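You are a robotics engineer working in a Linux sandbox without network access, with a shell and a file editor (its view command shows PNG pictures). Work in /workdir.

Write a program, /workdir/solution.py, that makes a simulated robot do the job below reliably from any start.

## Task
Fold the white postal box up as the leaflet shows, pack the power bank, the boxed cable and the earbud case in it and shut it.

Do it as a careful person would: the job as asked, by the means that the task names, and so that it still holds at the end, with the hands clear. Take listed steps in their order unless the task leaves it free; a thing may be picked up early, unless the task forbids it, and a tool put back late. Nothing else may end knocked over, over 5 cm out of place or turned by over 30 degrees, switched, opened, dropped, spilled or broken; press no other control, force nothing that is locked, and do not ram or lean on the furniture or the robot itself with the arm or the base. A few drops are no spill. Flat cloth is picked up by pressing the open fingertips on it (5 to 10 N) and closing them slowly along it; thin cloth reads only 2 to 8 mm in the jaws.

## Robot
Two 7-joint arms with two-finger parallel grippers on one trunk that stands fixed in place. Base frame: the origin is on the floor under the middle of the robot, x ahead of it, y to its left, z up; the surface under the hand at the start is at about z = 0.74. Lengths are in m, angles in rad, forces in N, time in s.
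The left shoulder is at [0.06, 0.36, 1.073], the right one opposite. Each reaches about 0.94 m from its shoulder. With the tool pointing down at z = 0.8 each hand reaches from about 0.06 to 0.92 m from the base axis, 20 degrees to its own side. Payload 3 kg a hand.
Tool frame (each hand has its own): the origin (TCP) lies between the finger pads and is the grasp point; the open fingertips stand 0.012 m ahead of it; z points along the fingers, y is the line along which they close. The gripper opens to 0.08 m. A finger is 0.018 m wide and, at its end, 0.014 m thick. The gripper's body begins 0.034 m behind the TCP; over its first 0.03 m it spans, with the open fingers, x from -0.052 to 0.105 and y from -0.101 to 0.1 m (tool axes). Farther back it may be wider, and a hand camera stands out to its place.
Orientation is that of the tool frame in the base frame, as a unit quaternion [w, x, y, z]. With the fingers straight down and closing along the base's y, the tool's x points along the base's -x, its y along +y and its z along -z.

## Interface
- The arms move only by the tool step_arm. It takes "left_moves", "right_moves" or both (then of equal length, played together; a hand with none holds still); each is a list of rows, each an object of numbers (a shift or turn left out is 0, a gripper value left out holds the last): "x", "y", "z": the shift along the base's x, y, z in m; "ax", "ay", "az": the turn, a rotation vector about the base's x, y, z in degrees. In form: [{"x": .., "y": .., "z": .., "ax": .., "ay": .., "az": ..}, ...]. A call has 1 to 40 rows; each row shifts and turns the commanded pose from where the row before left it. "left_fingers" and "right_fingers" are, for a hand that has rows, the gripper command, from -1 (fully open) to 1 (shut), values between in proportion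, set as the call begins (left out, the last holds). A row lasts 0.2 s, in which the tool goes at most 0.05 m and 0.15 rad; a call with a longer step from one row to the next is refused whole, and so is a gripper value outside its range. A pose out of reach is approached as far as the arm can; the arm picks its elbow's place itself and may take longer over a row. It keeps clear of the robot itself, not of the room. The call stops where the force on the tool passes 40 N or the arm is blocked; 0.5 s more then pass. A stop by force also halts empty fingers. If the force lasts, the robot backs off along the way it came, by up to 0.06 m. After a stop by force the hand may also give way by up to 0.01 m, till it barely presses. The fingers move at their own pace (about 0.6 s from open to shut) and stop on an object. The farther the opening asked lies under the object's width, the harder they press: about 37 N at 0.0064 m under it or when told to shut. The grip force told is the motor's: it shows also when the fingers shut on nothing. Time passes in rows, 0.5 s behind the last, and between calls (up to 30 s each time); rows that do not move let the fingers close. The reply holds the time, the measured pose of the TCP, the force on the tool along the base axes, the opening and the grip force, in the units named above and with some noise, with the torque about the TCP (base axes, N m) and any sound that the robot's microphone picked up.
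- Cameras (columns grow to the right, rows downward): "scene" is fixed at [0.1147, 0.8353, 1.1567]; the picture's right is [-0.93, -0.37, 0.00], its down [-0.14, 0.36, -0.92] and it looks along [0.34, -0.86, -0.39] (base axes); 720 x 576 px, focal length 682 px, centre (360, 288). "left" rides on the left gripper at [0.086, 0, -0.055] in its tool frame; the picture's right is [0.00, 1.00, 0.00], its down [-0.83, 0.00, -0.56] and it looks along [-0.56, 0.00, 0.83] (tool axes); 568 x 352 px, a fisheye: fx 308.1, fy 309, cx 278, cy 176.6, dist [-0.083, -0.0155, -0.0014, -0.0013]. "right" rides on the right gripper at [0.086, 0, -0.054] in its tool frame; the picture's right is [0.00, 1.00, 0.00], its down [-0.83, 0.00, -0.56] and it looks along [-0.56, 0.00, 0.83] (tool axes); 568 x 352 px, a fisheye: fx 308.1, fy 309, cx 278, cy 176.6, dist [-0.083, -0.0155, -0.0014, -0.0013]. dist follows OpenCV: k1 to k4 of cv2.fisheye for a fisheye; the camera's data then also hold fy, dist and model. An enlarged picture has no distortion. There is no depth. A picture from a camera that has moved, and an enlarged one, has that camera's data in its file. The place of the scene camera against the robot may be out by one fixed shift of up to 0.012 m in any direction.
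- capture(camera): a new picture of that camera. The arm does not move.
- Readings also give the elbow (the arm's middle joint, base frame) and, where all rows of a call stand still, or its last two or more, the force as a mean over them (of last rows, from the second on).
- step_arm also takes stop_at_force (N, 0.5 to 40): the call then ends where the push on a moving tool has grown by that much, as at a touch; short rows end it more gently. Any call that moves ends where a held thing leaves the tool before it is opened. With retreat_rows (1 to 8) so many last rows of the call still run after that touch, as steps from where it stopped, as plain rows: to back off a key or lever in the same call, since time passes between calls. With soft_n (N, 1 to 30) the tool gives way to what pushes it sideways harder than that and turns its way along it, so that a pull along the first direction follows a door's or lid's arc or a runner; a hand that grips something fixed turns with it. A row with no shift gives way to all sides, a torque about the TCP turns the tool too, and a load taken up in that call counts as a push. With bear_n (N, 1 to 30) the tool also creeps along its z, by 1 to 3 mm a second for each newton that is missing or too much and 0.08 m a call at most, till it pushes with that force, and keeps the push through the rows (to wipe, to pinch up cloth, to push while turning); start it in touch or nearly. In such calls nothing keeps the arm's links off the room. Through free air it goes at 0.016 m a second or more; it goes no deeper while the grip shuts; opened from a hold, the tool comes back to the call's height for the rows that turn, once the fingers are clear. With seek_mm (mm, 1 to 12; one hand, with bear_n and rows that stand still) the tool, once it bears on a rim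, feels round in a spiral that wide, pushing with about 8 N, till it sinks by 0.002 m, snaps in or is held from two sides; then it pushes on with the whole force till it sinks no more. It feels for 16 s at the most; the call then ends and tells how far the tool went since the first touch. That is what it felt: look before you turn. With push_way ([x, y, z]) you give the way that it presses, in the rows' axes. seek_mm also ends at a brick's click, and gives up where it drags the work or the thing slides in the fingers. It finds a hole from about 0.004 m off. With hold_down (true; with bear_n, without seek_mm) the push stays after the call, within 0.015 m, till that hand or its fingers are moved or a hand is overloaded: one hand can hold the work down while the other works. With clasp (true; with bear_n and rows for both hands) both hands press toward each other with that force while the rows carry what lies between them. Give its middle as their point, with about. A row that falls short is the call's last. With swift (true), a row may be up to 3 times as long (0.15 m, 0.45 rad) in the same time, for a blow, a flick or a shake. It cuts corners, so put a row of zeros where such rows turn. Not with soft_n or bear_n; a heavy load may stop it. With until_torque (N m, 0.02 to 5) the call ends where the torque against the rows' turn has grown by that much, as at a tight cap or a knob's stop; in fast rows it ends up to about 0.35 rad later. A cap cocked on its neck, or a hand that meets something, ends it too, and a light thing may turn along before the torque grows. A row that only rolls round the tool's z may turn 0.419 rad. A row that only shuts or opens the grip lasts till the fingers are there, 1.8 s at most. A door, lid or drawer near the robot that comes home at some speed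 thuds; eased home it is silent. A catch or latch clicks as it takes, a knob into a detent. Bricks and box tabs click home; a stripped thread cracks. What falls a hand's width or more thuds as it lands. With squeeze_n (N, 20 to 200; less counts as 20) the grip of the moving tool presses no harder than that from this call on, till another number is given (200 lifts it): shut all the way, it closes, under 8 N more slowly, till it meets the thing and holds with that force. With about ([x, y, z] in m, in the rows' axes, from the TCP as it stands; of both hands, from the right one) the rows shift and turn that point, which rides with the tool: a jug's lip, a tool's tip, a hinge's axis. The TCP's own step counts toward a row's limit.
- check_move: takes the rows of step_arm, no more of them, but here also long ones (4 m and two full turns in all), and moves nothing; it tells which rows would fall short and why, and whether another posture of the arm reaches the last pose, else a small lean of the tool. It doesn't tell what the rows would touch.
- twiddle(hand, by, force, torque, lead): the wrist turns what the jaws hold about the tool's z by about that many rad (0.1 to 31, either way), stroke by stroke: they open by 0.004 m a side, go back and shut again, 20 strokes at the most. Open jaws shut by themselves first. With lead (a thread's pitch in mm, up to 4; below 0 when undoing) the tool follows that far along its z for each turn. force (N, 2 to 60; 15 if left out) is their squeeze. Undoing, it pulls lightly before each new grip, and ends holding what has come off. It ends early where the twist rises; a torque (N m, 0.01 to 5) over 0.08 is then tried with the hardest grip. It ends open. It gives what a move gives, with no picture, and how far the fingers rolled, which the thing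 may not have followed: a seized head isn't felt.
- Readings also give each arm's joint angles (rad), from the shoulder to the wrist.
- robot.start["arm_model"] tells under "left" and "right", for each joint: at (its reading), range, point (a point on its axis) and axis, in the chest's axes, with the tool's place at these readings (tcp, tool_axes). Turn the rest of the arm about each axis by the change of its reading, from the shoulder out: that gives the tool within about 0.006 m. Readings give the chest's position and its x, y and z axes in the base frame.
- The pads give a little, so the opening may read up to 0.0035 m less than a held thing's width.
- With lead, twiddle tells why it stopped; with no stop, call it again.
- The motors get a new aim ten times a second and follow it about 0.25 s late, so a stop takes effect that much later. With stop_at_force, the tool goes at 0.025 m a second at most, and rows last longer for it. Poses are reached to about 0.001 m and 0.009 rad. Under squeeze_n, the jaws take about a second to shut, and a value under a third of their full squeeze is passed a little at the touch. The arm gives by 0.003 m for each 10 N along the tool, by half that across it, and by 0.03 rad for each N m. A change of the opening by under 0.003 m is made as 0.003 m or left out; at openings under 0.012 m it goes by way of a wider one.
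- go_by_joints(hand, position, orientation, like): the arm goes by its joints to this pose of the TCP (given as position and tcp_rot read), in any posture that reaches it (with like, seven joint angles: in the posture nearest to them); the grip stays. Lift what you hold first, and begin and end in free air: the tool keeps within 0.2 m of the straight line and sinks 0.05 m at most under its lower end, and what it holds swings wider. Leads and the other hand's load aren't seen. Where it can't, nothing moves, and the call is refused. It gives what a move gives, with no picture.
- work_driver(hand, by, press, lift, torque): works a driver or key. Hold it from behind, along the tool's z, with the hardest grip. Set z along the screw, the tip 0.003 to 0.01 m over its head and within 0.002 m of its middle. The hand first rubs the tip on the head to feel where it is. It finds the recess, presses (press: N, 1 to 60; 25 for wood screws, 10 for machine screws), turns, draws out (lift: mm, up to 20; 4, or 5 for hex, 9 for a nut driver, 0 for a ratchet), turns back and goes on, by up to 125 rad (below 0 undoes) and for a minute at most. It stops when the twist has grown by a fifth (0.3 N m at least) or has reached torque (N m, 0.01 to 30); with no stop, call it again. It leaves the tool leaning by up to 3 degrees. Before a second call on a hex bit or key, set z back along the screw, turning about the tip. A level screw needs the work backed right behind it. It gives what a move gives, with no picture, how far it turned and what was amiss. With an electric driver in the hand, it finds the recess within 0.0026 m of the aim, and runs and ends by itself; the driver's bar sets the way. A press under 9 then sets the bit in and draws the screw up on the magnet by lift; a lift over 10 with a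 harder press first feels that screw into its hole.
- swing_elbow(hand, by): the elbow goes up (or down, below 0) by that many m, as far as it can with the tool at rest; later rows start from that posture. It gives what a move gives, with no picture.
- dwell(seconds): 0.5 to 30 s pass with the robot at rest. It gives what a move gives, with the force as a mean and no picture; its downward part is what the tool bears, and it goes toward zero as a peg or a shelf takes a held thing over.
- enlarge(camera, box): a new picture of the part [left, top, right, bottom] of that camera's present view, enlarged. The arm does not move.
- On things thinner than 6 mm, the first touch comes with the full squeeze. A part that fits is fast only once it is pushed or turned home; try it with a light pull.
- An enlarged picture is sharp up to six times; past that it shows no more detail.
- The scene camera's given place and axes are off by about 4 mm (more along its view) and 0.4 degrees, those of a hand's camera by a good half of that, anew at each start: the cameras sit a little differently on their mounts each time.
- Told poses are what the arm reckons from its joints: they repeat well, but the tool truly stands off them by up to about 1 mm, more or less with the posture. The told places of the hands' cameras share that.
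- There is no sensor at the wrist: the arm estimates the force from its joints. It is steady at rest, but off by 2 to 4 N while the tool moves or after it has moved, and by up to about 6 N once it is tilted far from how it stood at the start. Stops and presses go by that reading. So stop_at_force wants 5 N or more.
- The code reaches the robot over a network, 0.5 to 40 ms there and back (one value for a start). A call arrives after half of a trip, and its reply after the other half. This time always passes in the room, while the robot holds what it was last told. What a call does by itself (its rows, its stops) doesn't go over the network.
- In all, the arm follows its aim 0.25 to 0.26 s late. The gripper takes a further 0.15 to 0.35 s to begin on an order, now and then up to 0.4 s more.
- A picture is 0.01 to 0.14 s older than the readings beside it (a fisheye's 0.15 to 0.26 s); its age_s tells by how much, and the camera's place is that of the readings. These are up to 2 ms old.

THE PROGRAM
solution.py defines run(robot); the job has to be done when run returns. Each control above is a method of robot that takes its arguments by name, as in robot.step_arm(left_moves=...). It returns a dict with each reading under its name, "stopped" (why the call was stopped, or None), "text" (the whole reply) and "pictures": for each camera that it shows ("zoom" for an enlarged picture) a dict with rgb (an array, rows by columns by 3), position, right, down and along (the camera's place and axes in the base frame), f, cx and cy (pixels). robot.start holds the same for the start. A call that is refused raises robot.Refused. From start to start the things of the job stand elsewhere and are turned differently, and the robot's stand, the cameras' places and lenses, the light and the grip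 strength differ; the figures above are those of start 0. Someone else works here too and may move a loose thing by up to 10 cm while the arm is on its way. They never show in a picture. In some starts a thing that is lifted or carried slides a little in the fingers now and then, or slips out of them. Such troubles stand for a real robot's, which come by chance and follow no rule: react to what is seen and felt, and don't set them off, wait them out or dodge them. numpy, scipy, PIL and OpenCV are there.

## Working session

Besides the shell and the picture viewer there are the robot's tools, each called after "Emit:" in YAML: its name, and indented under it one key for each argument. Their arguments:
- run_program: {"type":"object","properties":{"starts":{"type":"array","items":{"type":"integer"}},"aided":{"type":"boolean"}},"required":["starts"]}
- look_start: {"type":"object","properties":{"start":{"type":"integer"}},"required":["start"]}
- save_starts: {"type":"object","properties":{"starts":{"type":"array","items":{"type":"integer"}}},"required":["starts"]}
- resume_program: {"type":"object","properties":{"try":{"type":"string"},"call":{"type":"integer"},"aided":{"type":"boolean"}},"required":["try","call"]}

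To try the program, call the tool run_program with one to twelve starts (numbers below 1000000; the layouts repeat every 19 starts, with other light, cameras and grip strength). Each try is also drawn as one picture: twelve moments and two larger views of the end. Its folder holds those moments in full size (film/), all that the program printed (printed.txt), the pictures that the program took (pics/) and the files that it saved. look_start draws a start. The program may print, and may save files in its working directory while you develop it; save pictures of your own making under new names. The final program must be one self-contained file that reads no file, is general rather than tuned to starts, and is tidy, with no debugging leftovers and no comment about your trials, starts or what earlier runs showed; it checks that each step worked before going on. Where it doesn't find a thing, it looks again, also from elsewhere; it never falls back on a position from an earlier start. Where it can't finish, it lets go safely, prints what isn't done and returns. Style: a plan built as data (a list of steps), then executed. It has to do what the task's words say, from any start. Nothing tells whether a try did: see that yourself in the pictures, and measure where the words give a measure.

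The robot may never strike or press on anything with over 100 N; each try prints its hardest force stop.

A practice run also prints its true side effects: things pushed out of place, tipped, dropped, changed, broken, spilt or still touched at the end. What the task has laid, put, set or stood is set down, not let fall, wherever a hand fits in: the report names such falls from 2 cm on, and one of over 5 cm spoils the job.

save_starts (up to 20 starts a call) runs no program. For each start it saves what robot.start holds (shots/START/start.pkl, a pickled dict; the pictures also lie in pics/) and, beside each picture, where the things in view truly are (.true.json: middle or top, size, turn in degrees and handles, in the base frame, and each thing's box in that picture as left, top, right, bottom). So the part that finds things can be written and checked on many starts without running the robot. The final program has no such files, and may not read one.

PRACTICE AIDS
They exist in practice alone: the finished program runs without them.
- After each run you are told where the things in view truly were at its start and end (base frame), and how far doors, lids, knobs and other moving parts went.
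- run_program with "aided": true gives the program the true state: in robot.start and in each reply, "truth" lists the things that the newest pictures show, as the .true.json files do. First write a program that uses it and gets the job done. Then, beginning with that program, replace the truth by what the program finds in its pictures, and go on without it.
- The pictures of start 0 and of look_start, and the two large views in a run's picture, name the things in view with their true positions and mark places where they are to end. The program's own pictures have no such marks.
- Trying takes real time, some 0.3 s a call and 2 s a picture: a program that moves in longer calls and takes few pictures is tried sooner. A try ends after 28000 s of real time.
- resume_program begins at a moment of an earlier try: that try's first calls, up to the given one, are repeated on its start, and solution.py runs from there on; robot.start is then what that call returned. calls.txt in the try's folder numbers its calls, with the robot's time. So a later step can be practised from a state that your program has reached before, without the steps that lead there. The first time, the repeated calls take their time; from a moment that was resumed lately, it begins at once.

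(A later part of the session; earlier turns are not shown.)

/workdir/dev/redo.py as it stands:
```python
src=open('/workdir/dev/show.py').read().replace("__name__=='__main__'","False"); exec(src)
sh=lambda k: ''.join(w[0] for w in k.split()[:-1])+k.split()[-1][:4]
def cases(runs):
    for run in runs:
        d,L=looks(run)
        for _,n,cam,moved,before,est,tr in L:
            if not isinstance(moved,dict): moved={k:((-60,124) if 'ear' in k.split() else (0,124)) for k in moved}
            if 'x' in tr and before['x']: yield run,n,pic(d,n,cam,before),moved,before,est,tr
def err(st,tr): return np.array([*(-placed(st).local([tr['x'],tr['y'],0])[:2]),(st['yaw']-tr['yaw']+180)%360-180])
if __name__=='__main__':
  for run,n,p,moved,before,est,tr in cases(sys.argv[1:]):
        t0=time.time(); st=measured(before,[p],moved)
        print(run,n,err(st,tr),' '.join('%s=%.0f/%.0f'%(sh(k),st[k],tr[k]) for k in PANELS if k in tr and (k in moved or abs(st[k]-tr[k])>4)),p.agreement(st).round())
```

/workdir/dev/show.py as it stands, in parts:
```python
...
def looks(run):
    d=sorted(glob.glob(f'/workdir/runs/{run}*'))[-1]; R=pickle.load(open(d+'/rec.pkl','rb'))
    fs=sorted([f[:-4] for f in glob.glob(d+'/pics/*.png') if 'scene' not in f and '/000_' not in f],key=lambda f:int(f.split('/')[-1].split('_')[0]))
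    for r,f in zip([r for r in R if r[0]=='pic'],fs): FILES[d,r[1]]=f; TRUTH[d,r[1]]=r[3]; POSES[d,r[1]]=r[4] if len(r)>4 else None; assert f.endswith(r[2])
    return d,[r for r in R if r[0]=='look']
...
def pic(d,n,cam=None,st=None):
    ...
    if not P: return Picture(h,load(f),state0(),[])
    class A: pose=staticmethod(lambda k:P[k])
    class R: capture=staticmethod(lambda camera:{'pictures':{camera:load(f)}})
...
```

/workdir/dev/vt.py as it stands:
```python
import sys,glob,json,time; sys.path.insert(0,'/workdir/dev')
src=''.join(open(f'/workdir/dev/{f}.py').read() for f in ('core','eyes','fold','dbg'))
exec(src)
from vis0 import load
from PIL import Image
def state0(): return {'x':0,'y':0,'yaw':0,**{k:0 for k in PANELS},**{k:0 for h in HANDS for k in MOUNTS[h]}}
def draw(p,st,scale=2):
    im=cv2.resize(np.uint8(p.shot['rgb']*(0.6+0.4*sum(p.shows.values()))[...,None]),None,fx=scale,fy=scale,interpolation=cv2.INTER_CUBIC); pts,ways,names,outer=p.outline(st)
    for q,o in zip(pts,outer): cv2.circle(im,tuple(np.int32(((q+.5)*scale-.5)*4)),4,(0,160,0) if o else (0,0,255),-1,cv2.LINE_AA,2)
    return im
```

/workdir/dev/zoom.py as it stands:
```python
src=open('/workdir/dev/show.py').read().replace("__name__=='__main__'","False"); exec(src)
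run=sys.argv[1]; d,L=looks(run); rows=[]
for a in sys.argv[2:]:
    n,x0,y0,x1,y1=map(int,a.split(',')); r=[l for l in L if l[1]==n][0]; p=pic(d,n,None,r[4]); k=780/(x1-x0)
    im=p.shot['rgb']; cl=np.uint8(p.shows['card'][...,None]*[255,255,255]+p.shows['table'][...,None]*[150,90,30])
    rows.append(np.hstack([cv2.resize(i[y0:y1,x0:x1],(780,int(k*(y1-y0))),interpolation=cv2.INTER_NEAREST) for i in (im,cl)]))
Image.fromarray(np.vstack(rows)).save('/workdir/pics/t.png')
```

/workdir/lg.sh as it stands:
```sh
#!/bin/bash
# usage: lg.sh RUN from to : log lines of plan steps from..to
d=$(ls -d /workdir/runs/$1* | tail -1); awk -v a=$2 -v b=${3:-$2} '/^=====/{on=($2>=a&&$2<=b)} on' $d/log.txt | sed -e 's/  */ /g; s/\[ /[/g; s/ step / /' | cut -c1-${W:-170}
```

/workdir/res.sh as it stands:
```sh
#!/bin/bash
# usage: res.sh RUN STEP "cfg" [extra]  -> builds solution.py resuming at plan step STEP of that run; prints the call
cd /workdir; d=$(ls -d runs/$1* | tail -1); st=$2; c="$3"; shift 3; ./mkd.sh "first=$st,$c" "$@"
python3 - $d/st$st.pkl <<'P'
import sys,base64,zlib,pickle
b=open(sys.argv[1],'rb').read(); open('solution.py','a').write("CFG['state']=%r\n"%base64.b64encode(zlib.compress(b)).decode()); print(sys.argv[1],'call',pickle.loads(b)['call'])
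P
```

```bash
cd /workdir && sed -i 's#d=$(ls -d /workdir/runs/$1\* | tail -1);#d=/workdir/runs/$1; [ -d $d ] || d=$(ls -d /workdir/runs/$1* | tail -1);#' lg.sh && sed -i 's#d=$(ls -d runs/$1\* | tail -1);#d=runs/$1; [ -d $d ] || d=$(ls -d runs/$1* | tail -1);#' res.sh && sed -i "s#d=sorted(glob.glob(f'/workdir/runs/{run}\*'))\[-1\]#d=(glob.glob(f'/workdir/runs/{run}') or sorted(glob.glob(f'/workdir/runs/{run}*')))[-1]#" dev/show.py dev/zoom.py dev/redo.py; grep -n "glob.glob(f'/workdir/runs" dev/show.py dev/zoom.py dev/redo.py | cut -c1-150; ./lg.sh 087_start1 9 11 | grep -v "ITEM" | head -120 | sed 's/ j6.*//'
```

```text
dev/show.py:4:    d=(glob.glob(f'/workdir/runs/{run}') or sorted(glob.glob(f'/workdir/runs/{run}*')))[-1]; R=pickle.load(open(d+'/rec.pkl','rb'))
===== 9 lift the front call 213
214 t330 *L [-3.1 106. 78.8] F[0 0 0] o80
215 t331 *L [-0.3 45.3 78.8] F[0 0 -1] o80
216 t332 *L [0. 44.6 13.2] F[1 -1 0] o80
217 t334 *L [0.4 44.4 3.4] F[-3 5 17] o80
218 t335 *L [0.4 44.4 3.4] F[1 1 23] o80
219 t336 *L [0.4 44.4 3.3] F[0 0 28] o80
 LOOK (220, 'right') [0.9 -0.4 -0.2] fbear=-60/-31 nbear=-60/-37 | x 0.4973 y -0.0531 yaw -1.35
 AGREE [178.7 4.1]
222 t340 L [1.1 44.2 3.3] F[0 0 27] o80 *W [25.8 -147.8 85. ] F[1 0 0] o60
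223 t341 L [1.1 44.2 3.3] F[0 0 28] o80 *W [26. -146.7 13.5] F[1 -1 0] o60
224 t342 L [1.1 44.2 3.3] F[0 1 28] o80 *W [26.1 -146.1 5.5] F[-2 -2 8] o60
225 t344 L [1.1 44.2 3.3] F[0 0 28] o80 *W [26. -146.1 5.8] F[0 -1 3] o60
226 t346 L [1.2 44.2 3.3] F[0 0 27] o80 *W [25.8 -141.3 6. ] F[2 -4 1] o60
227 t346 L [1.2 44.2 3.3] F[0 0 27] o80 *W [25.8 -141.2 5.8] F[3 -4 4] o60
228 t347 L [1.2 44.2 3.3] F[0 0 28] o80 *W [25.8 -141.3 5.7] F[2 -4 7] o60
229 t348 L [1.2 44.3 3.3] F[0 0 28] o80 *W [25.8 -141.1 5.8] F[3 -10 6] o60
230 t349 L [1.2 44.3 3.3] F[-1 1 28] o80 *W [26.4 -140.6 5.7] F[1 -13 6] o60
231 t351 L [1.1 46. 3.3] F[-2 6 30] o80 *W [26.8 -134.1 23.5] F[3 -17 1] o63
232 t352 L [1.2 46.3 3.3] F[-1 5 29] o80 *W [25.5 -116.9 33.6] F[0 0 -1] o60
233 t354 L [1.2 46.2 3.3] F[-2 6 30] o80 *W [25.9 -148.3 29.3] F[2 1 0] o60
234 t358 L [1.3 45.9 3.3] F[-1 5 29] o80 *W [-0. -125. 170.7] F[1 0 -1] o80
 LOOK (235, 'right') [-0.9 -0.9 -0. ] wtop=7/1 fbear=-60/-31 nbear=-60/-37 | x 0.4960 y -0.0519 yaw -0.97
 AGREE [181.3 4.8]
 PRINT the front wall is lifted by only 6 mm
237 t359 *L [3. 44.6 3.3] F[-1 4 29] o80
238 t361 *L [1.7 45.1 68.8] F[0 1 0] o80
239 t362 *W [1. -126.3 170.5] F[1 1 -1] o80
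240 t363 *L [1.9 45.2 157.8] F[1 1 0] o80
241 t364 *L [-2.8 321.8 158.6] F[-1 -2 1] o80
242 t365 go_b *L [-1.7 321.7 170.1] F[-1 0 0] o80
243 t366 *W [6.4 -132.7 170.3] F[0 2 0] o80
244 t369 go_b *W [6.9 -132.7 170. ] F[1 0 0] o80
245 t371 *L [-1.8 322. 350.3] F[-1 1 0] o80 *W [5.9 -133.7 349. ] F[1 -1 -1] o80
246 t374 *L [-30.7 301.2 389.5] F[0 0 0] o80 *W [-22.6 -198.9 389.2] F[2 1 0] o80
249 t375 *L [-91.3 300.2 389. ] F[0 -1 1] o80 *W [-82.8 -200.3 389.2] F[2 2 -1] o80
 LOOK (251, 'right') [2.1 -1. 0.2] wtop=7/1 nbear=-60/-37 | x 0.4982 y -0.0517 yaw -0.63
 AGREE [379.4 39.3]
253 t380 *L [-6.6 321.6 170.1] F[2 0 1] o80
254 t382 go_b *L [-2.2 321.6 169.7] F[-1 1 0] o80
255 t385 *W [-1.5 -133.9 170.5] F[1 0 -1] o80
256 t387 go_b *W [3.1 -134.3 169.6] F[1 -1 1] o80
 LOOK (257, 'right') [0.6 -1.4 -0.3] wtop=7/1 | x 0.4967 y -0.0520 yaw -1.19
 AGREE [358.5 12.7]
259 t389 *W [0.3 -124.7 170.6] F[3 0 0] o80
260 t391 *L [0.2 44.9 80.2] F[0 0 0] o80
261 t392 *L [0.6 45. 14.9] F[-1 0 0] o80
262 t394 *L [1.1 45.4 3.5] F[-3 5 16] o80
263 t395 *L [1.1 45.4 3.4] F[-3 3 24] o80
264 t396 *L [1.1 45.4 3.4] F[0 1 25] o80
265 t397 *L [1.1 45.4 3.4] F[-1 1 28] o80
 LOOK (266, 'right') [0.4 -0.8 -0.3] wtop=7/1 fbear=-60/-31 nbear=-60/-37 | x 0.4967 y -0.0522 yaw -1.14
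 AGREE [173.7 3.7]
268 t400 L [1. 45.6 3.4] F[-1 1 28] o80 *W [25.3 -148.2 85.3] F[1 -1 0] o60
269 t401 L [1. 45.6 3.4] F[-2 2 28] o80 *W [25. -147.2 13.3] F[1 0 0] o60
270 t403 L [1. 45.6 3.4] F[0 1 27] o80 *W [24.5 -146. 5.1] F[-1 -2 8] o60
271 t404 L [1. 45.6 3.4] F[-1 1 28] o80 *W [24.6 -146. 5.3] F[-1 -2 4] o60
272 t405 L [1. 45.6 3.4] F[-1 1 28] o80 *W [25.1 -141.2 5.4] F[2 -3 3] o60
273 t405 L [1. 45.6 3.4] F[-1 1 28] o80 *W [25. -141.1 5.4] F[2 -3 3] o60
274 t406 L [1. 45.6 3.4] F[-1 1 28] o80 *W [25.1 -140.4 5.7] F[2 -8 4] o60
275 t407 L [1. 45.7 3.3] F[-1 2 28] o80 *W [25.2 -139.3 5.5] F[0 -14 7] o61
276 t409 L [1.2 47.3 3.3] F[-3 5 28] o80 *W [26. -132.2 23.9] F[2 -18 4] o63
277 t411 L [1.2 47.5 3.3] F[-2 6 28] o80 *W [25.6 -120.6 35.8] F[2 -12 4] o62
278 t413 L [1.2 47.5 3.3] F[-2 5 28] o80 *W [25.3 -147.5 29. ] F[0 0 0] o60
279 t417 L [1.3 47.3 3.3] F[-2 5 28] o80 *W [-0.9 -124.4 171.1] F[1 0 -1] o80
 LOOK (280, 'right') [-1.1 -1.4 -0.1] wtop=21/4 iwall=0/15 fbear=-60/-31 nbear=-60/-37 | x 0.4956 y -0.0510 yaw -0.81
 AGREE [168.6 3.3]
===== 10 raise the front wall call 281
282 t421 L [2.8 45.9 3.3] F[-2 4 28] o80 *W [-1.7 -157.1 83. ] F[2 1 -1] o45
283 t423 L [2.9 45.9 3.3] F[-1 4 28] o80 *W [-1.5 -154.2 4.3] F[0 0 5] o45
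284 t428 L [2.9 45.8 3.3] F[-1 4 28] o80 *W [-0.6 -70.2 98.4] F[1 -3 0] o45
285 t433 dwel L [2.9 45.7 3.3] F[-1 4 28] o80
286 t435 L [2.9 45.6 3.3] F[-1 4 28] o80 *W [-1.1 -139.8 52.3] F[3 1 0] o45
287 t439 L [2.9 45.5 3.3] F[-1 4 28] o80 *W [-1. -124.1 170.9] F[1 1 0] o80
 LOOK (288, 'right') [-3. 2.2 0.1] fwall=32/35 wtop=21/5 iwall=0/16 fbear=-60/-31 nbear=-60/-37 | x 0.4939 y -0.0482 yaw -0.79
 AGREE [182.2 1.7]
===== 11 roll the inner wall in call 289
290 t441 *L [2.2 44.2 80.8] F[0 0 -1] o80
291 t441 *L [0.2 62.7 80.6] F[0 0 0] o80
292 t443 *L [0.4 62.3 14.8] F[0 1 0] o80
293 t444 *L [0.7 62.6 3.5] F[-3 5 16] o80
294 t445 *L [0.8 62.5 3.4] F[-2 4 23] o80
295 t446 *L [0.8 62.5 3.4] F[-2 2 25] o80
296 t447 *L [0.8 62.5 3.4] F[0 2 26] o80
 LOOK (297, 'right') [1.4 1.5 -0.5] wtop=21/5 iwall=0/16 fbear=-60/-31 nbear=-60/-37 | x 0.4976 y -0.0482 yaw -1.34
 AGREE [209.2 2.3]
299 t451 L [-3.5 62.4 3.4] F[-1 1 28] o80 *W [-1.4 -192.9 82.9] F[0 -1 1] o36
300 t452 *W [-1.4 -175.6 34. ] F[2 1 1] o36 stopped in row 4 (right hand): the force on the tool passed its limit at 40 N (the readings are from after the stop); the comm
 PRINT the arm stopped: stopped in row 4 (right hand): the force on the tool passed its limit at 40 N (the readings are from after the stop); the commanded pose is now th
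301 t453 *L [-3.5 62.4 3.8] F[0 1 2] o80
302 t455 *L [-3.9 62.7 79.1] F[0 0 0] o80
303 t456 *W [-1.4 -176. 34.4] F[1 0 0] o43
304 t457 *W [-1.2 -176.3 82.6] F[2 0 -3] o43
305 t458 *L [-2.7 62.7 169.8] F[1 1 -1] o80
306 t460 *L [-5.9 317.8 169.7] F[-1 0 -1] o80
307 t461 go_b *L [-5.2 318.7 170.1] F[0 1 0] o80
308 t462 *W [-2. -176.5 171.7] F[1 1 -1] o43
309 t464 *W [4.9 -129.6 172.5] F[1 0 0] o80
310 t466 go_b *W [6.5 -136.7 169.8] F[1 1 -1] o80
311 t467 *L [-5.1 318.9 350.5] F[0 0 -1] o80 *W [5.9 -136.6 349.3] F[2 1 -2] o80
312 t470 *L [-34.6 297.2 390.1] F[1 0 -1] o80 *W [-23.9 -202. 389.8] F[2 1 -2] o80
315 t472 *L [-94.9 295.8 389.6] F[0 0 1] o80 *W [-83.8 -203.7 389.7] F[2 1 -1] o80
 LOOK (317, 'right') [2.9 -0.2 0.6] fwall=24/35 wtop=85/4 iwall=97/16 nbear=-60/-37 | x 0.4992 y -0.0492 yaw -0.19
 AGREE [340.3 34.5]
319 t478 *L [-5. 318.6 170.3] F[0 2 0] o80
320 t480 go_b *L [-0.3 319.4 169.5] F[0 1 0] o80
321 t482 *W [-4.1 -135.9 170.4] F[1 1 0] o80
322 t484 go_b *W [2. -136.1 169.5] F[2 0 0] o80
 PRINT look 323 [1.6 -4.9 0.8] fwall=24/35 wtop=85/4 iwall=97/16
 LOOK (323, 'right') [1.6 -4.9 0.8] fwall=24/35 wtop=85/4 iwall=97/16 | x 0.4979 y -0.0538 yaw 0.00
 AGREE [354.3 18.1]
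325 t486 *L [-0.2 62. 80.2] F[1 1 -1] o80
326 t487 *L [-0.1 61.7 14.7] F[0 1 1] o80
327 t489 *L [0.3 61.5 3.4] F[-1 3 15] o80
328 t490 *L [0.3 61.5 3.3] F[0 2 21] o80
329 t491 *L [0.4 61.5 3.2] F[-1 3 26] o80
 PRINT look 330 [3.3 -4.4 -0.1] fwall=24/35 wtop=85/4 iwall=97/16 fbear=-60/-31 nbear=-60/-37
 LOOK (330, 'right') [3.3 -4.4 -0.1] fwall=24/35 wtop=85/4 iwall=97/16 fbear=-60/-31 nbear=-60/-37 | x 0.4994 y -0.0538 yaw -0.94
 AGREE [171.3 9.2]
332 t495 L [-2. 61.3 3.2] F[-1 3 28] o80 *W [-1.9 -192.3 82.8] F[1 0 0] o37
```

```bash
cd /workdir && ./lg.sh 087_start1 11 | grep -v "ITEM" | tail -52 | sed 's/ j6.*//' | cut -c1-130; python3 dev/show.py 087_start1 e 418 297 257 280
```

```text
392 t578 *L [0.2 60.8 80. ] F[0 0 1] o80
393 t579 *L [-0.1 61.1 13.9] F[1 1 0] o80
394 t581 *L [0.9 61.5 3.5] F[-1 2 15] o80
395 t582 *L [0.9 61.4 3.4] F[-2 4 23] o80
396 t583 *L [0.9 61.4 3.4] F[0 2 24] o80
397 t584 *L [0.9 61.4 3.4] F[2 2 26] o80
 PRINT look 398 [2.9 -7.2 0.3] fwall=26/34 wtop=74/4 iwall=107/16 fbear=-60/-31 nbear=-60/-37
 LOOK (398, 'right') [2.9 -7.2 0.3] fwall=26/34 wtop=74/4 iwall=107/16 fbear=-60/-31 nbear=-60/-37 | x 0.4997 y -0.0567 yaw -0.54
 AGREE [159. 16.7]
400 t587 L [-3.9 65. 3.4] F[1 0 27] o80 *W [0.2 -193.4 81.7] F[1 0 0] o37
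401 t589 L [-4. 65.1 3.4] F[3 -2 26] o80 *W [2.1 -176.3 29.1] F[2 -4 18] o37
402 t594 L [-4.2 65.2 3.4] F[1 0 26] o80 *W [-0.9 -90.6 67.9] F[2 -3 -2] o36
403 t596 L [-4.3 65.3 3.4] F[1 0 26] o80 *W [-0.3 -62.6 56.5] F[2 -7 2] o36
404 t598 L [-4.3 65.4 3.4] F[1 0 26] o80 *W [-0.1 -68. 50.8] F[1 1 11] o38
405 t599 L [-4.3 65.4 3.4] F[0 1 27] o80 *W [-0.2 -66.2 44.5] F[0 2 9] o34
406 t600 L [-4.3 65.3 3.4] F[0 2 27] o80 *W [0. -63.8 33.1] F[1 0 9] o33
407 t601 *L [-5.8 67.4 79.9] F[1 1 -1] o80 W [0.2 -63.7 32.1] F[2 0 7] o33
408 t603 *L [-6.6 188.3 79.8] F[1 0 -1] o80 W [0.2 -63.8 32. ] F[2 0 7] o33
409 t605 *W [-0.7 -63.9 20.3] F[0 1 2] o22
410 t607 *W [-0.5 -63.8 14.6] F[0 -2 6] o29
411 t609 *W [-0.4 -68.2 14.2] F[0 2 5] o26
412 t610 *W [-0.4 -71.7 14.8] F[0 0 7] o20
413 t611 *W [0. -73.9 14.9] F[0 0 3] o12
414 t612 *W [-0. -73.1 13.9] F[0 3 7] o9
415 t614 *W [0.6 -72.4 8.1] F[-1 0 20] o9 click, click
 PRINT heard click, click
416 t616 *W [-0.2 -72.5 8. ] F[0 0 1] o40
417 t620 *W [-0.4 -124.6 169.9] F[1 0 0] o80
 PRINT MISFIT 418 [4.5 -1.3 0.3] fbear=-60/-31 nbear=-60/-37
 LOOK (418, 'right') [4.5 -1.3 0.3] fbear=-60/-31 nbear=-60/-37 | x 0.4997 y -0.0567 yaw -0.54
 AGREE [247. 292.]
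 PRINT the box doesn't lie as expected
420 t621 *L [-6.2 188.1 80.6] F[1 0 0] o80
421 t622 *W [-0.4 -124.6 170. ] F[1 0 0] o80
422 t623 *L [-6.3 187.9 169.8] F[0 0 -1] o80
423 t624 *L [-3.2 325.8 169. ] F[0 -1 0] o80
424 t625 go_b *L [-3.1 327.2 169.2] F[0 0 -1] o80
425 t626 *W [1.7 -128.3 170. ] F[1 1 1] o80
426 t629 go_b *W [1.6 -128.6 170.5] F[0 2 -1] o80
427 t631 *L [-3. 327.4 351.1] F[0 1 0] o80 *W [1.2 -127.9 349.8] F[1 1 0] o80
428 t634 *L [-32.6 306.1 390.6] F[1 0 0] o80 *W [-27.6 -193.3 388.9] F[2 1 0] o80
431 t636 *L [-92.3 305.6 390.4] F[1 0 -1] o80 *W [-87.4 -194.1 389.2] F[1 2 0] o80
 PRINT MISFIT x4 433 [4.4 -1.2 0.3] nbear=-60/-37
 LOOK (433, 'right') [4.4 -1.2 0.3] nbear=-60/-37 | x 0.4997 y -0.0567 yaw -0.54
 AGREE [346.3 111.6]
 PRINT MISFIT x4 433 [4.4 -1.2 0.3] nbear=-60/-37
 LOOK (433, 'right') [4.4 -1.2 0.3] nbear=-60/-37 | x 0.4997 y -0.0567 yaw -0.54
 AGREE [346.3 111.6]
 PRINT the box doesn't lie as expected
436 t640 *L [-92.4 305.8 390.4] F[1 0 0] o80
437 t641 *W [-87.5 -194. 389.1] F[2 2 0] o80
 PRINT NOT DONETraceback (most recent call last):
  File "/workdir/dev/show.py", line 19, in <module>
    p=pic(d,n,cam); im=draw(p,est if mode=='e' else {**est,**tr},sc) if mode!='r' else cv2.resize(p.shot['rgb'],None,fx=sc,fy=sc,interpolation=cv2.INTER_CUBIC)
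  File "/workdir/dev/show.py", line 14, in pic
    j=Job.__new__(Job); j.arms=A; j.robot=R; j.state=st or state0(); return j.picture(h)
                                                                            ~~~~~~~~~^^^
  File "<string>", line 560, in picture
AttributeError: type object 'A' has no attribute 'opening'
```

View /workdir/pics/t.png

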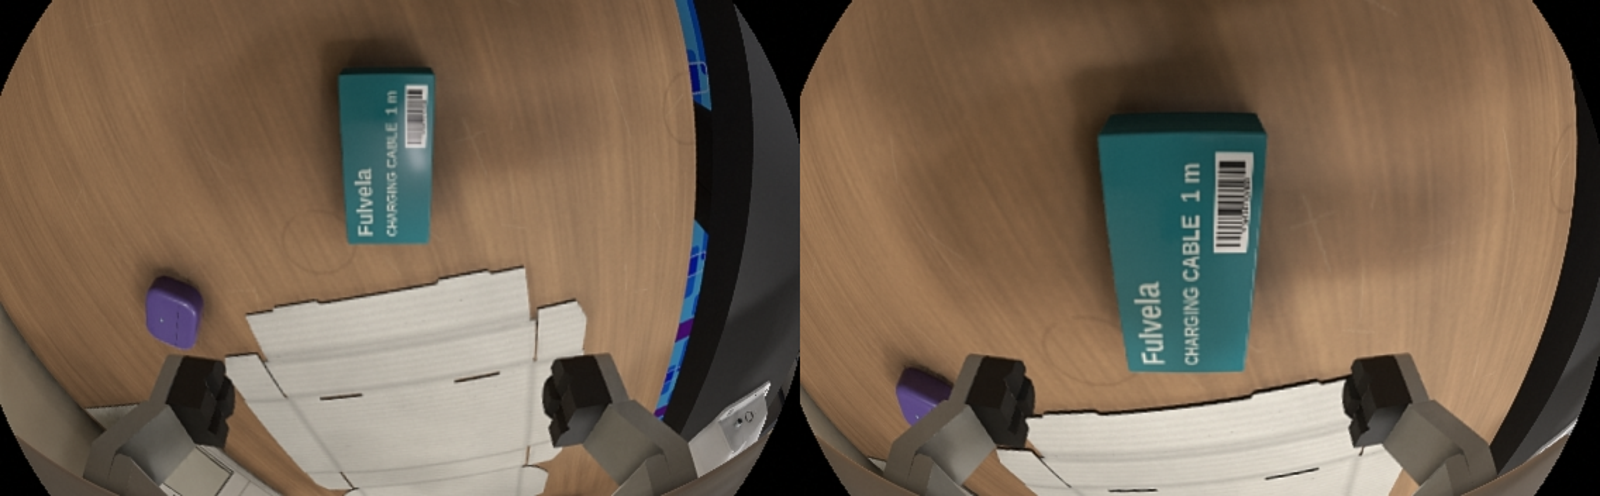

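```bash
cd /workdir && sed -i 's/class A: pose=staticmethod(lambda k:P\[k\])/class A: pose=staticmethod(lambda k:P[k]); opening=staticmethod(lambda k:80)/' dev/show.py && python3 dev/show.py 087_start1 e 418 297 257 280; cat dev/redo.py
```

```text
src=open('/workdir/dev/show.py').read().replace("__name__=='__main__'","False"); exec(src)
sh=lambda k: ''.join(w[0] for w in k.split()[:-1])+k.split()[-1][:4]
def cases(runs):
    for run in runs:
        d,L=looks(run)
        for _,n,cam,moved,before,est,tr in L:
            if not isinstance(moved,dict): moved={k:((-60,124) if 'ear' in k.split() else (0,124)) for k in moved}
            if 'x' in tr and before['x']: yield run,n,pic(d,n,cam,before),moved,before,est,tr
def err(st,tr): return np.array([*(-placed(st).local([tr['x'],tr['y'],0])[:2]),(st['yaw']-tr['yaw']+180)%360-180])
if __name__=='__main__':
  for run,n,p,moved,before,est,tr in cases(sys.argv[1:]):
        t0=time.time(); st=measured(before,[p],moved)
        print(run,n,err(st,tr),' '.join('%s=%.0f/%.0f'%(sh(k),st[k],tr[k]) for k in PANELS if k in tr and (k in moved or abs(st[k]-tr[k])>4)),p.agreement(st).round())
```

View /workdir/pics/t.png

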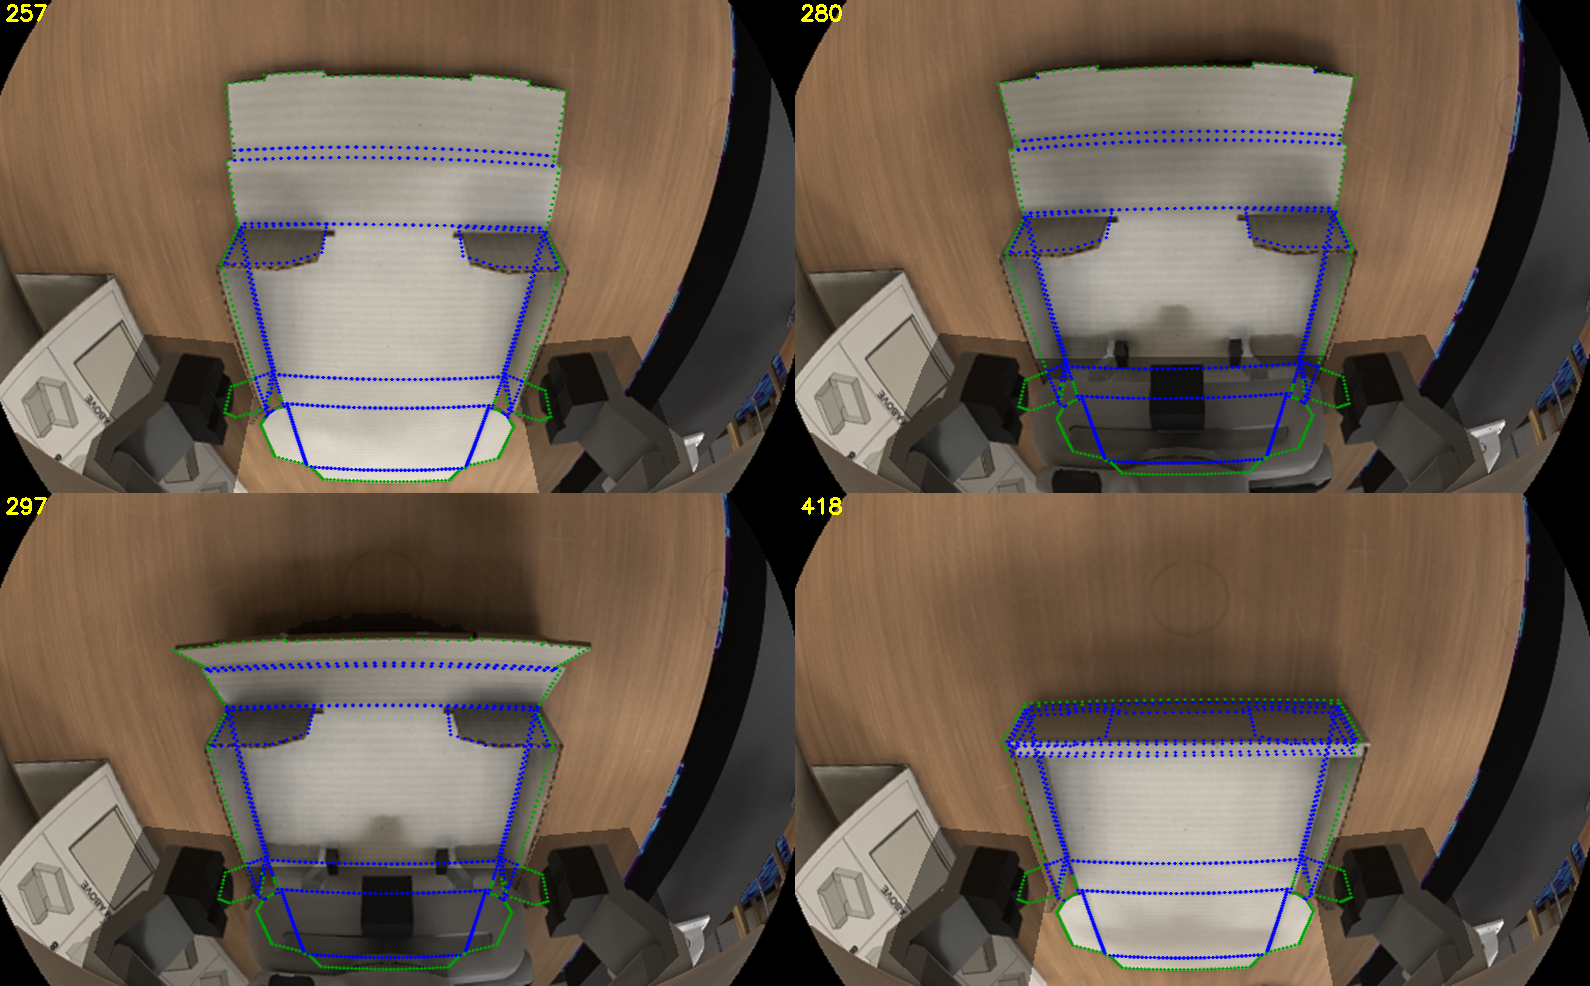

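```bash
cd /workdir && (./lg.sh 087_start1 3 4;  ./lg.sh 087_start14 3 4) | grep -E "=====|LOOK.*side|PRINT|L \[.*\*W" | sed 's/ j6.*//; s/ o80 \*W/ W/; s/| x.*//' | cut -c1-110
```

```text
===== 3 lift the far side call 70
78 t110 L [-0.5 28.2 5.8] F[0 0 27] W [113.3 -114.7 84.1] F[1 0 0] o80
79 t111 L [-0.5 28.2 5.8] F[-1 0 27] W [113.6 -23.5 84.1] F[2 -1 -1] o80
80 t112 L [-0.5 28.2 5.8] F[-1 1 28] W [112. -22.9 12.5] F[1 0 0] o80
81 t113 L [-0.5 28.2 5.8] F[-1 1 27] W [111.2 -23.5 4.9] F[0 0 6] o80
82 t114 L [-0.5 28.2 5.8] F[-1 1 27] W [111.1 -23.5 5.1] F[1 0 3] o80
83 t115 L [-0.5 28.2 5.8] F[-1 1 28] W [107.1 -23.9 5.1] F[4 1 2] o80
84 t116 L [-0.9 28.2 5.8] F[-2 2 28] W [105.8 -24.5 5.6] F[11 2 1] o80
85 t117 L [-1. 28.2 5.8] F[-2 1 28] W [105.7 -24.5 5.6] F[12 1 1] o80
86 t118 L [-1.1 28.1 5.9] F[-2 1 28] W [105.4 -24.7 5.6] F[14 1 1] o80
87 t119 L [-3.3 28.2 5.9] F[-7 4 30] W [98.8 -26.1 20.9] F[17 -1 -1] o80
88 t121 L [-3.3 28.1 5.9] F[-6 3 29] W [74.9 -24. 35.5] F[2 1 -1] o80
89 t122 L [-3.1 28.1 5.9] F[-6 3 29] W [113.7 -24.7 32.4] F[0 1 0] o80
90 t123 L [-3.1 28. 5.9] F[-6 2 29] W [113. -25. 81.5] F[1 0 -1] o80
91 t125 L [-2.9 28. 5.9] F[-6 3 29] W [113.9 -115.1 80.8] F[0 -1 -1] o80
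92 t128 L [-2.8 27.7 6.1] F[-6 3 29] W [0.4 -125.2 170.6] F[2 0 0] o80
 LOOK (93, 'right') [-0.2 -0.3 -0.3] fside=5/5 
 PRINT the far side is lifted by only 4 mm
103 t141 *L [-5.7 327.5 350.5] F[0 0 0] W [9.9 -128.6 350.6] F[0 1 0] o80
104 t144 *L [-34.9 305.4 390.2] F[-1 0 -1] W [-17.7 -194.6 390.4] F[1 0 0] o80
107 t145 *L [-94.4 303.5 389.9] F[1 0 -1] W [-77.6 -196.2 389.6] F[3 0 -1] o80
125 t166 L [0.3 27.9 5.9] F[-1 1 28] W [111.9 -114.9 84.8] F[2 0 -1] o80
126 t167 L [0.3 27.9 5.9] F[-1 -1 28] W [112.6 -24.5 85.3] F[1 0 0] o80
127 t168 L [0.3 27.9 5.9] F[-1 -1 27] W [111.2 -23.9 12.5] F[2 1 0] o80
128 t169 L [0.3 27.9 5.9] F[-1 0 28] W [111.6 -24.7 5. ] F[1 1 4] o80
129 t170 L [0.3 27.9 5.9] F[-1 0 28] W [111.5 -24.7 5. ] F[2 1 3] o80
130 t171 L [0.3 27.9 5.9] F[-1 0 28] W [106.6 -24.4 5.2] F[6 2 1] o80
131 t172 L [-0.1 28.1 5.8] F[-2 0 28] W [105.8 -25.7 5.7] F[12 1 1] o80
132 t173 L [-0.6 28.2 5.6] F[-3 1 29] W [104.8 -25.9 5.9] F[14 1 0] o80
133 t174 L [-2.2 28.2 5.6] F[-6 2 30] W [98. -26.5 21.2] F[16 -2 1] o80
134 t176 L [-2.3 28.2 5.6] F[-6 2 30] W [79.2 -26.1 39.1] F[10 -3 7] o80
135 t178 L [-2.3 28.2 5.6] F[-6 3 30] W [112.9 -24. 32.5] F[-1 1 0] o80
136 t179 L [-2.3 28.2 5.6] F[-6 2 30] W [112.8 -24.1 81.2] F[2 0 -1] o80
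137 t180 L [-2.2 28.2 5.6] F[-5 3 30] W [112.9 -115.1 81.7] F[2 1 0] o80
138 t182 L [-2.2 28.1 5.6] F[-5 2 29] W [0.3 -125.2 170. ] F[1 0 0] o80
 LOOK (139, 'right') [0.2 0. -0.3] fside=39/29 
===== 4 lift the near side call 140
141 t184 L [-0. 27.6 5.6] F[-6 2 31] W [-112.2 -115.4 84.1] F[3 0 0] o80
142 t185 L [-0. 27.6 5.6] F[-5 0 30] W [-112.7 -23.9 84.5] F[1 -1 -2] o80
143 t186 L [-0. 27.6 5.6] F[-5 0 29] W [-110.7 -23.4 12.3] F[1 -1 0] o80
144 t188 L [-0. 27.6 5.6] F[-5 2 30] W [-110.9 -23.7 5.2] F[-1 0 8] o79
145 t189 L [0.1 27.6 5.6] F[-5 2 29] W [-110.3 -23.7 5.5] F[0 0 2] o80
146 t190 L [0.1 27.6 5.6] F[-5 2 29] W [-106.1 -24.4 5.4] F[-3 1 1] o80
147 t191 L [0.3 27.6 5.6] F[-3 1 29] W [-105.6 -24.4 5.4] F[-10 -2 2] o80
148 t191 L [1.3 28. 5.7] F[-2 1 28] W [-104.4 -24.5 5.3] F[-9 -3 3] o80
149 t192 L [1.9 27.8 5.8] F[-1 1 28] W [-103.5 -25.2 5.4] F[-10 -2 3] o80
150 t193 L [2.1 27.9 5.8] F[0 1 28] W [-103.1 -25.2 5.3] F[-12 -4 4] o80
151 t194 L [5. 29.5 5.7] F[5 2 27] W [-97.5 -25.2 16.8] F[-16 -3 -2] o80
152 t196 L [5.8 29.9 5.8] F[7 2 26] W [-83.4 -24.1 37.4] F[-20 -6 14] o80
153 t198 L [5.7 29.9 5.8] F[5 2 28] W [-112.9 -24. 31.4] F[2 1 -1] o80
154 t199 L [5.6 29.8 5.8] F[6 3 27] W [-112.4 -23.6 80.9] F[1 0 0] o80
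155 t200 L [5.5 29.8 5.8] F[5 4 27] W [-113.3 -115.5 80.8] F[1 2 0] o80
156 t202 L [5.3 29.7 5.8] F[5 2 27] W [-0.1 -124.8 170.1] F[1 0 1] o80
 LOOK (157, 'right') [-0.2 -0.4 -0.3] fside=39/29 nside=20/19 
===== 3 lift the far side call 91
99 t132 L [-0.5 25.8 6. ] F[-3 0 27] W [111.7 -115.7 84.9] F[1 -2 0] o80
100 t134 L [-0.5 25.8 6. ] F[-2 -1 27] W [112. -24. 84.6] F[2 -3 0] o80
101 t135 L [-0.5 25.8 6. ] F[-3 0 28] W [110.8 -24. 12.7] F[1 0 0] o80
102 t136 L [-0.5 25.8 6. ] F[-2 0 27] W [111.4 -24.5 5.3] F[0 -1 8] o80
103 t137 L [-0.5 25.8 6. ] F[-2 0 27] W [111.3 -24.4 5.4] F[2 0 4] o80
104 t138 L [-0.5 25.8 6. ] F[-2 0 27] W [106.5 -23.9 5.8] F[7 0 2] o80
105 t139 L [-0.5 25.8 6. ] F[-2 0 27] W [106.4 -23.9 5.6] F[7 0 4] o80
106 t140 L [-0.9 25.6 5.9] F[-4 1 27] W [105.3 -24.6 5.7] F[12 0 4] o80
107 t140 L [-1.2 25.5 5.9] F[-6 3 29] W [104.8 -25.1 5.9] F[14 1 3] o80
108 t142 L [-3.4 25.8 5.8] F[-9 4 27] W [98.7 -26.5 21.6] F[18 -3 1] o80
109 t144 L [-3.6 25.8 5.8] F[-9 4 27] W [82.1 -26.1 41.8] F[15 -5 12] o80
110 t145 L [-3.5 25.8 5.8] F[-9 4 26] W [112.3 -23. 31.8] F[0 -3 2] o80
111 t146 L [-3.4 25.8 5.8] F[-8 3 26] W [112.2 -24.1 81.4] F[1 -1 -1] o80
112 t148 L [-3.2 25.7 5.8] F[-9 5 27] W [112.9 -114.4 81.8] F[0 1 1] o80
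113 t151 L [-2.9 25.6 5.8] F[-8 3 27] W [0.8 -124.4 170.2] F[3 0 2] o80
 LOOK (114, 'right') [0. 1.2 -0.2] fside=18/24 
===== 4 lift the near side call 115
116 t153 L [-0.4 25.3 5.9] F[-7 2 26] W [-112.7 -115.1 84.2] F[1 -2 1] o80
117 t154 L [-0.3 25.3 5.9] F[-7 0 26] W [-112.3 -23.2 84.2] F[2 -2 0] o80
118 t156 L [-0.2 25.3 5.9] F[-8 2 26] W [-111.5 -23.6 12.2] F[-1 0 1] o80
119 t157 L [-0.1 25.3 5.9] F[-7 2 26] W [-111. -23.2 5.4] F[-4 -2 8] o79
120 t158 L [-0. 25.3 5.9] F[-7 2 26] W [-110. -23.4 5.5] F[1 0 3] o80
121 t159 L [0.1 25.3 5.9] F[-7 2 26] W [-106.4 -23.6 5.8] F[-2 0 5] o80
122 t159 L [0.1 25.3 5.9] F[-7 2 26] W [-106.3 -23.6 5.6] F[-2 -1 8] o80
123 t160 L [1. 25.9 5.9] F[-5 1 26] W [-104.4 -23.8 5.4] F[-8 -2 8] o80
124 t161 L [2.1 26.2 6. ] F[-3 2 25] W [-103.2 -24. 5.5] F[-10 -3 8] o80
125 t162 L [2.8 26.5 5.9] F[0 2 24] W [-102.3 -24.3 5.3] F[-12 -4 8] o80
126 t163 L [6.1 28.1 6. ] F[6 5 24] W [-95.4 -24.1 17.8] F[-14 -6 -1] o80
127 t166 L [6.4 28.2 6. ] F[5 5 25] W [-72.3 -23.1 35.2] F[0 -2 1] o80
128 t167 L [6.2 28.1 6. ] F[6 4 24] W [-111.7 -23.1 32.1] F[1 -3 1] o80
129 t168 L [6.1 28. 6. ] F[6 4 24] W [-112.4 -23.5 81.4] F[1 -3 -1] o80
130 t169 L [6. 28. 6.] F[5 6 25] W [-112.6 -114.4 81.4] F[1 -1 0] o80
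131 t172 L [5.8 27.9 6. ] F[5 4 24] W [0.2 -124.4 170.2] F[2 -2 1] o80
 LOOK (132, 'right') [-0.3 1.1 -0. ] fside=18/24 nside=10/11 
 PRINT the near side is lifted by only 8 mm
142 t182 *L [4.3 328.7 350.1] F[-2 0 0] W [-9.1 -127.7 349.5] F[2 -1 -1] o80
143 t186 *L [-37.5 308.6 389.3] F[-1 1 1] W [-50. -190.8 389.3] F[2 -2 1] o80
146 t187 *L [-97.2 310. 389. ] F[-2 0 1] W [-110.4 -188.5 388.5] F[2 0 0] o80
 LOOK (154, 'right') [-0.1 1.1 -0.3] fside=18/24 
 LOOK (161, 'right') [0.1 0.5 -0.2] fside=18/24 
163 t207 L [0.6 28.9 5.9] F[-3 2 29] W [-113. -115.2 85.2] F[2 0 3] o80
164 t208 L [0.6 28.9 5.9] F[-3 -1 28] W [-112.5 -23.6 84.1] F[0 -1 1] o80
165 t210 L [0.6 28.9 5.9] F[-3 1 29] W [-112.1 -23.9 12.9] F[3 -2 0] o80
166 t211 L [0.6 28.9 5.9] F[-2 1 28] W [-112. -24.4 5.1] F[1 -3 9] o79
167 t212 L [0.7 28.9 5.9] F[-2 1 28] W [-111.9 -24.3 5.3] F[0 -2 4] o79
168 t213 L [0.7 28.9 5.9] F[-2 1 28] W [-106.1 -24.3 5.5] F[0 -2 2] o80
169 t214 L [0.7 28.9 5.9] F[-2 1 28] W [-105.6 -24.1 5.6] F[-6 -2 3] o80
170 t215 L [0.9 29. 5.9] F[-1 1 27] W [-105.3 -23.9 5.6] F[-11 -4 5] o80
171 t216 L [2.3 29.7 5.9] F[3 2 27] W [-98.5 -24.4 19. ] F[-14 -5 3] o80
172 t218 L [2.5 29.7 5.9] F[3 2 27] W [-78.1 -23.8 35.6] F[-6 -1 3] o80
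173 t219 L [2.5 29.7 5.9] F[3 2 28] W [-113.6 -24.5 31.9] F[1 -1 0] o80
174 t220 L [2.4 29.7 5.9] F[3 2 27] W [-113.3 -24.4 81.5] F[1 0 0] o80
175 t222 L [2.4 29.7 5.9] F[3 3 28] W [-113.6 -115.6 81.1] F[1 -1 2] o80
176 t224 L [2.4 29.7 5.9] F[2 3 28] W [-0.7 -125.8 170.1] F[1 0 -1] o80
 LOOK (177, 'right') [-0.2 0.7 -0. ] fside=18/24 nside=37/31 
```

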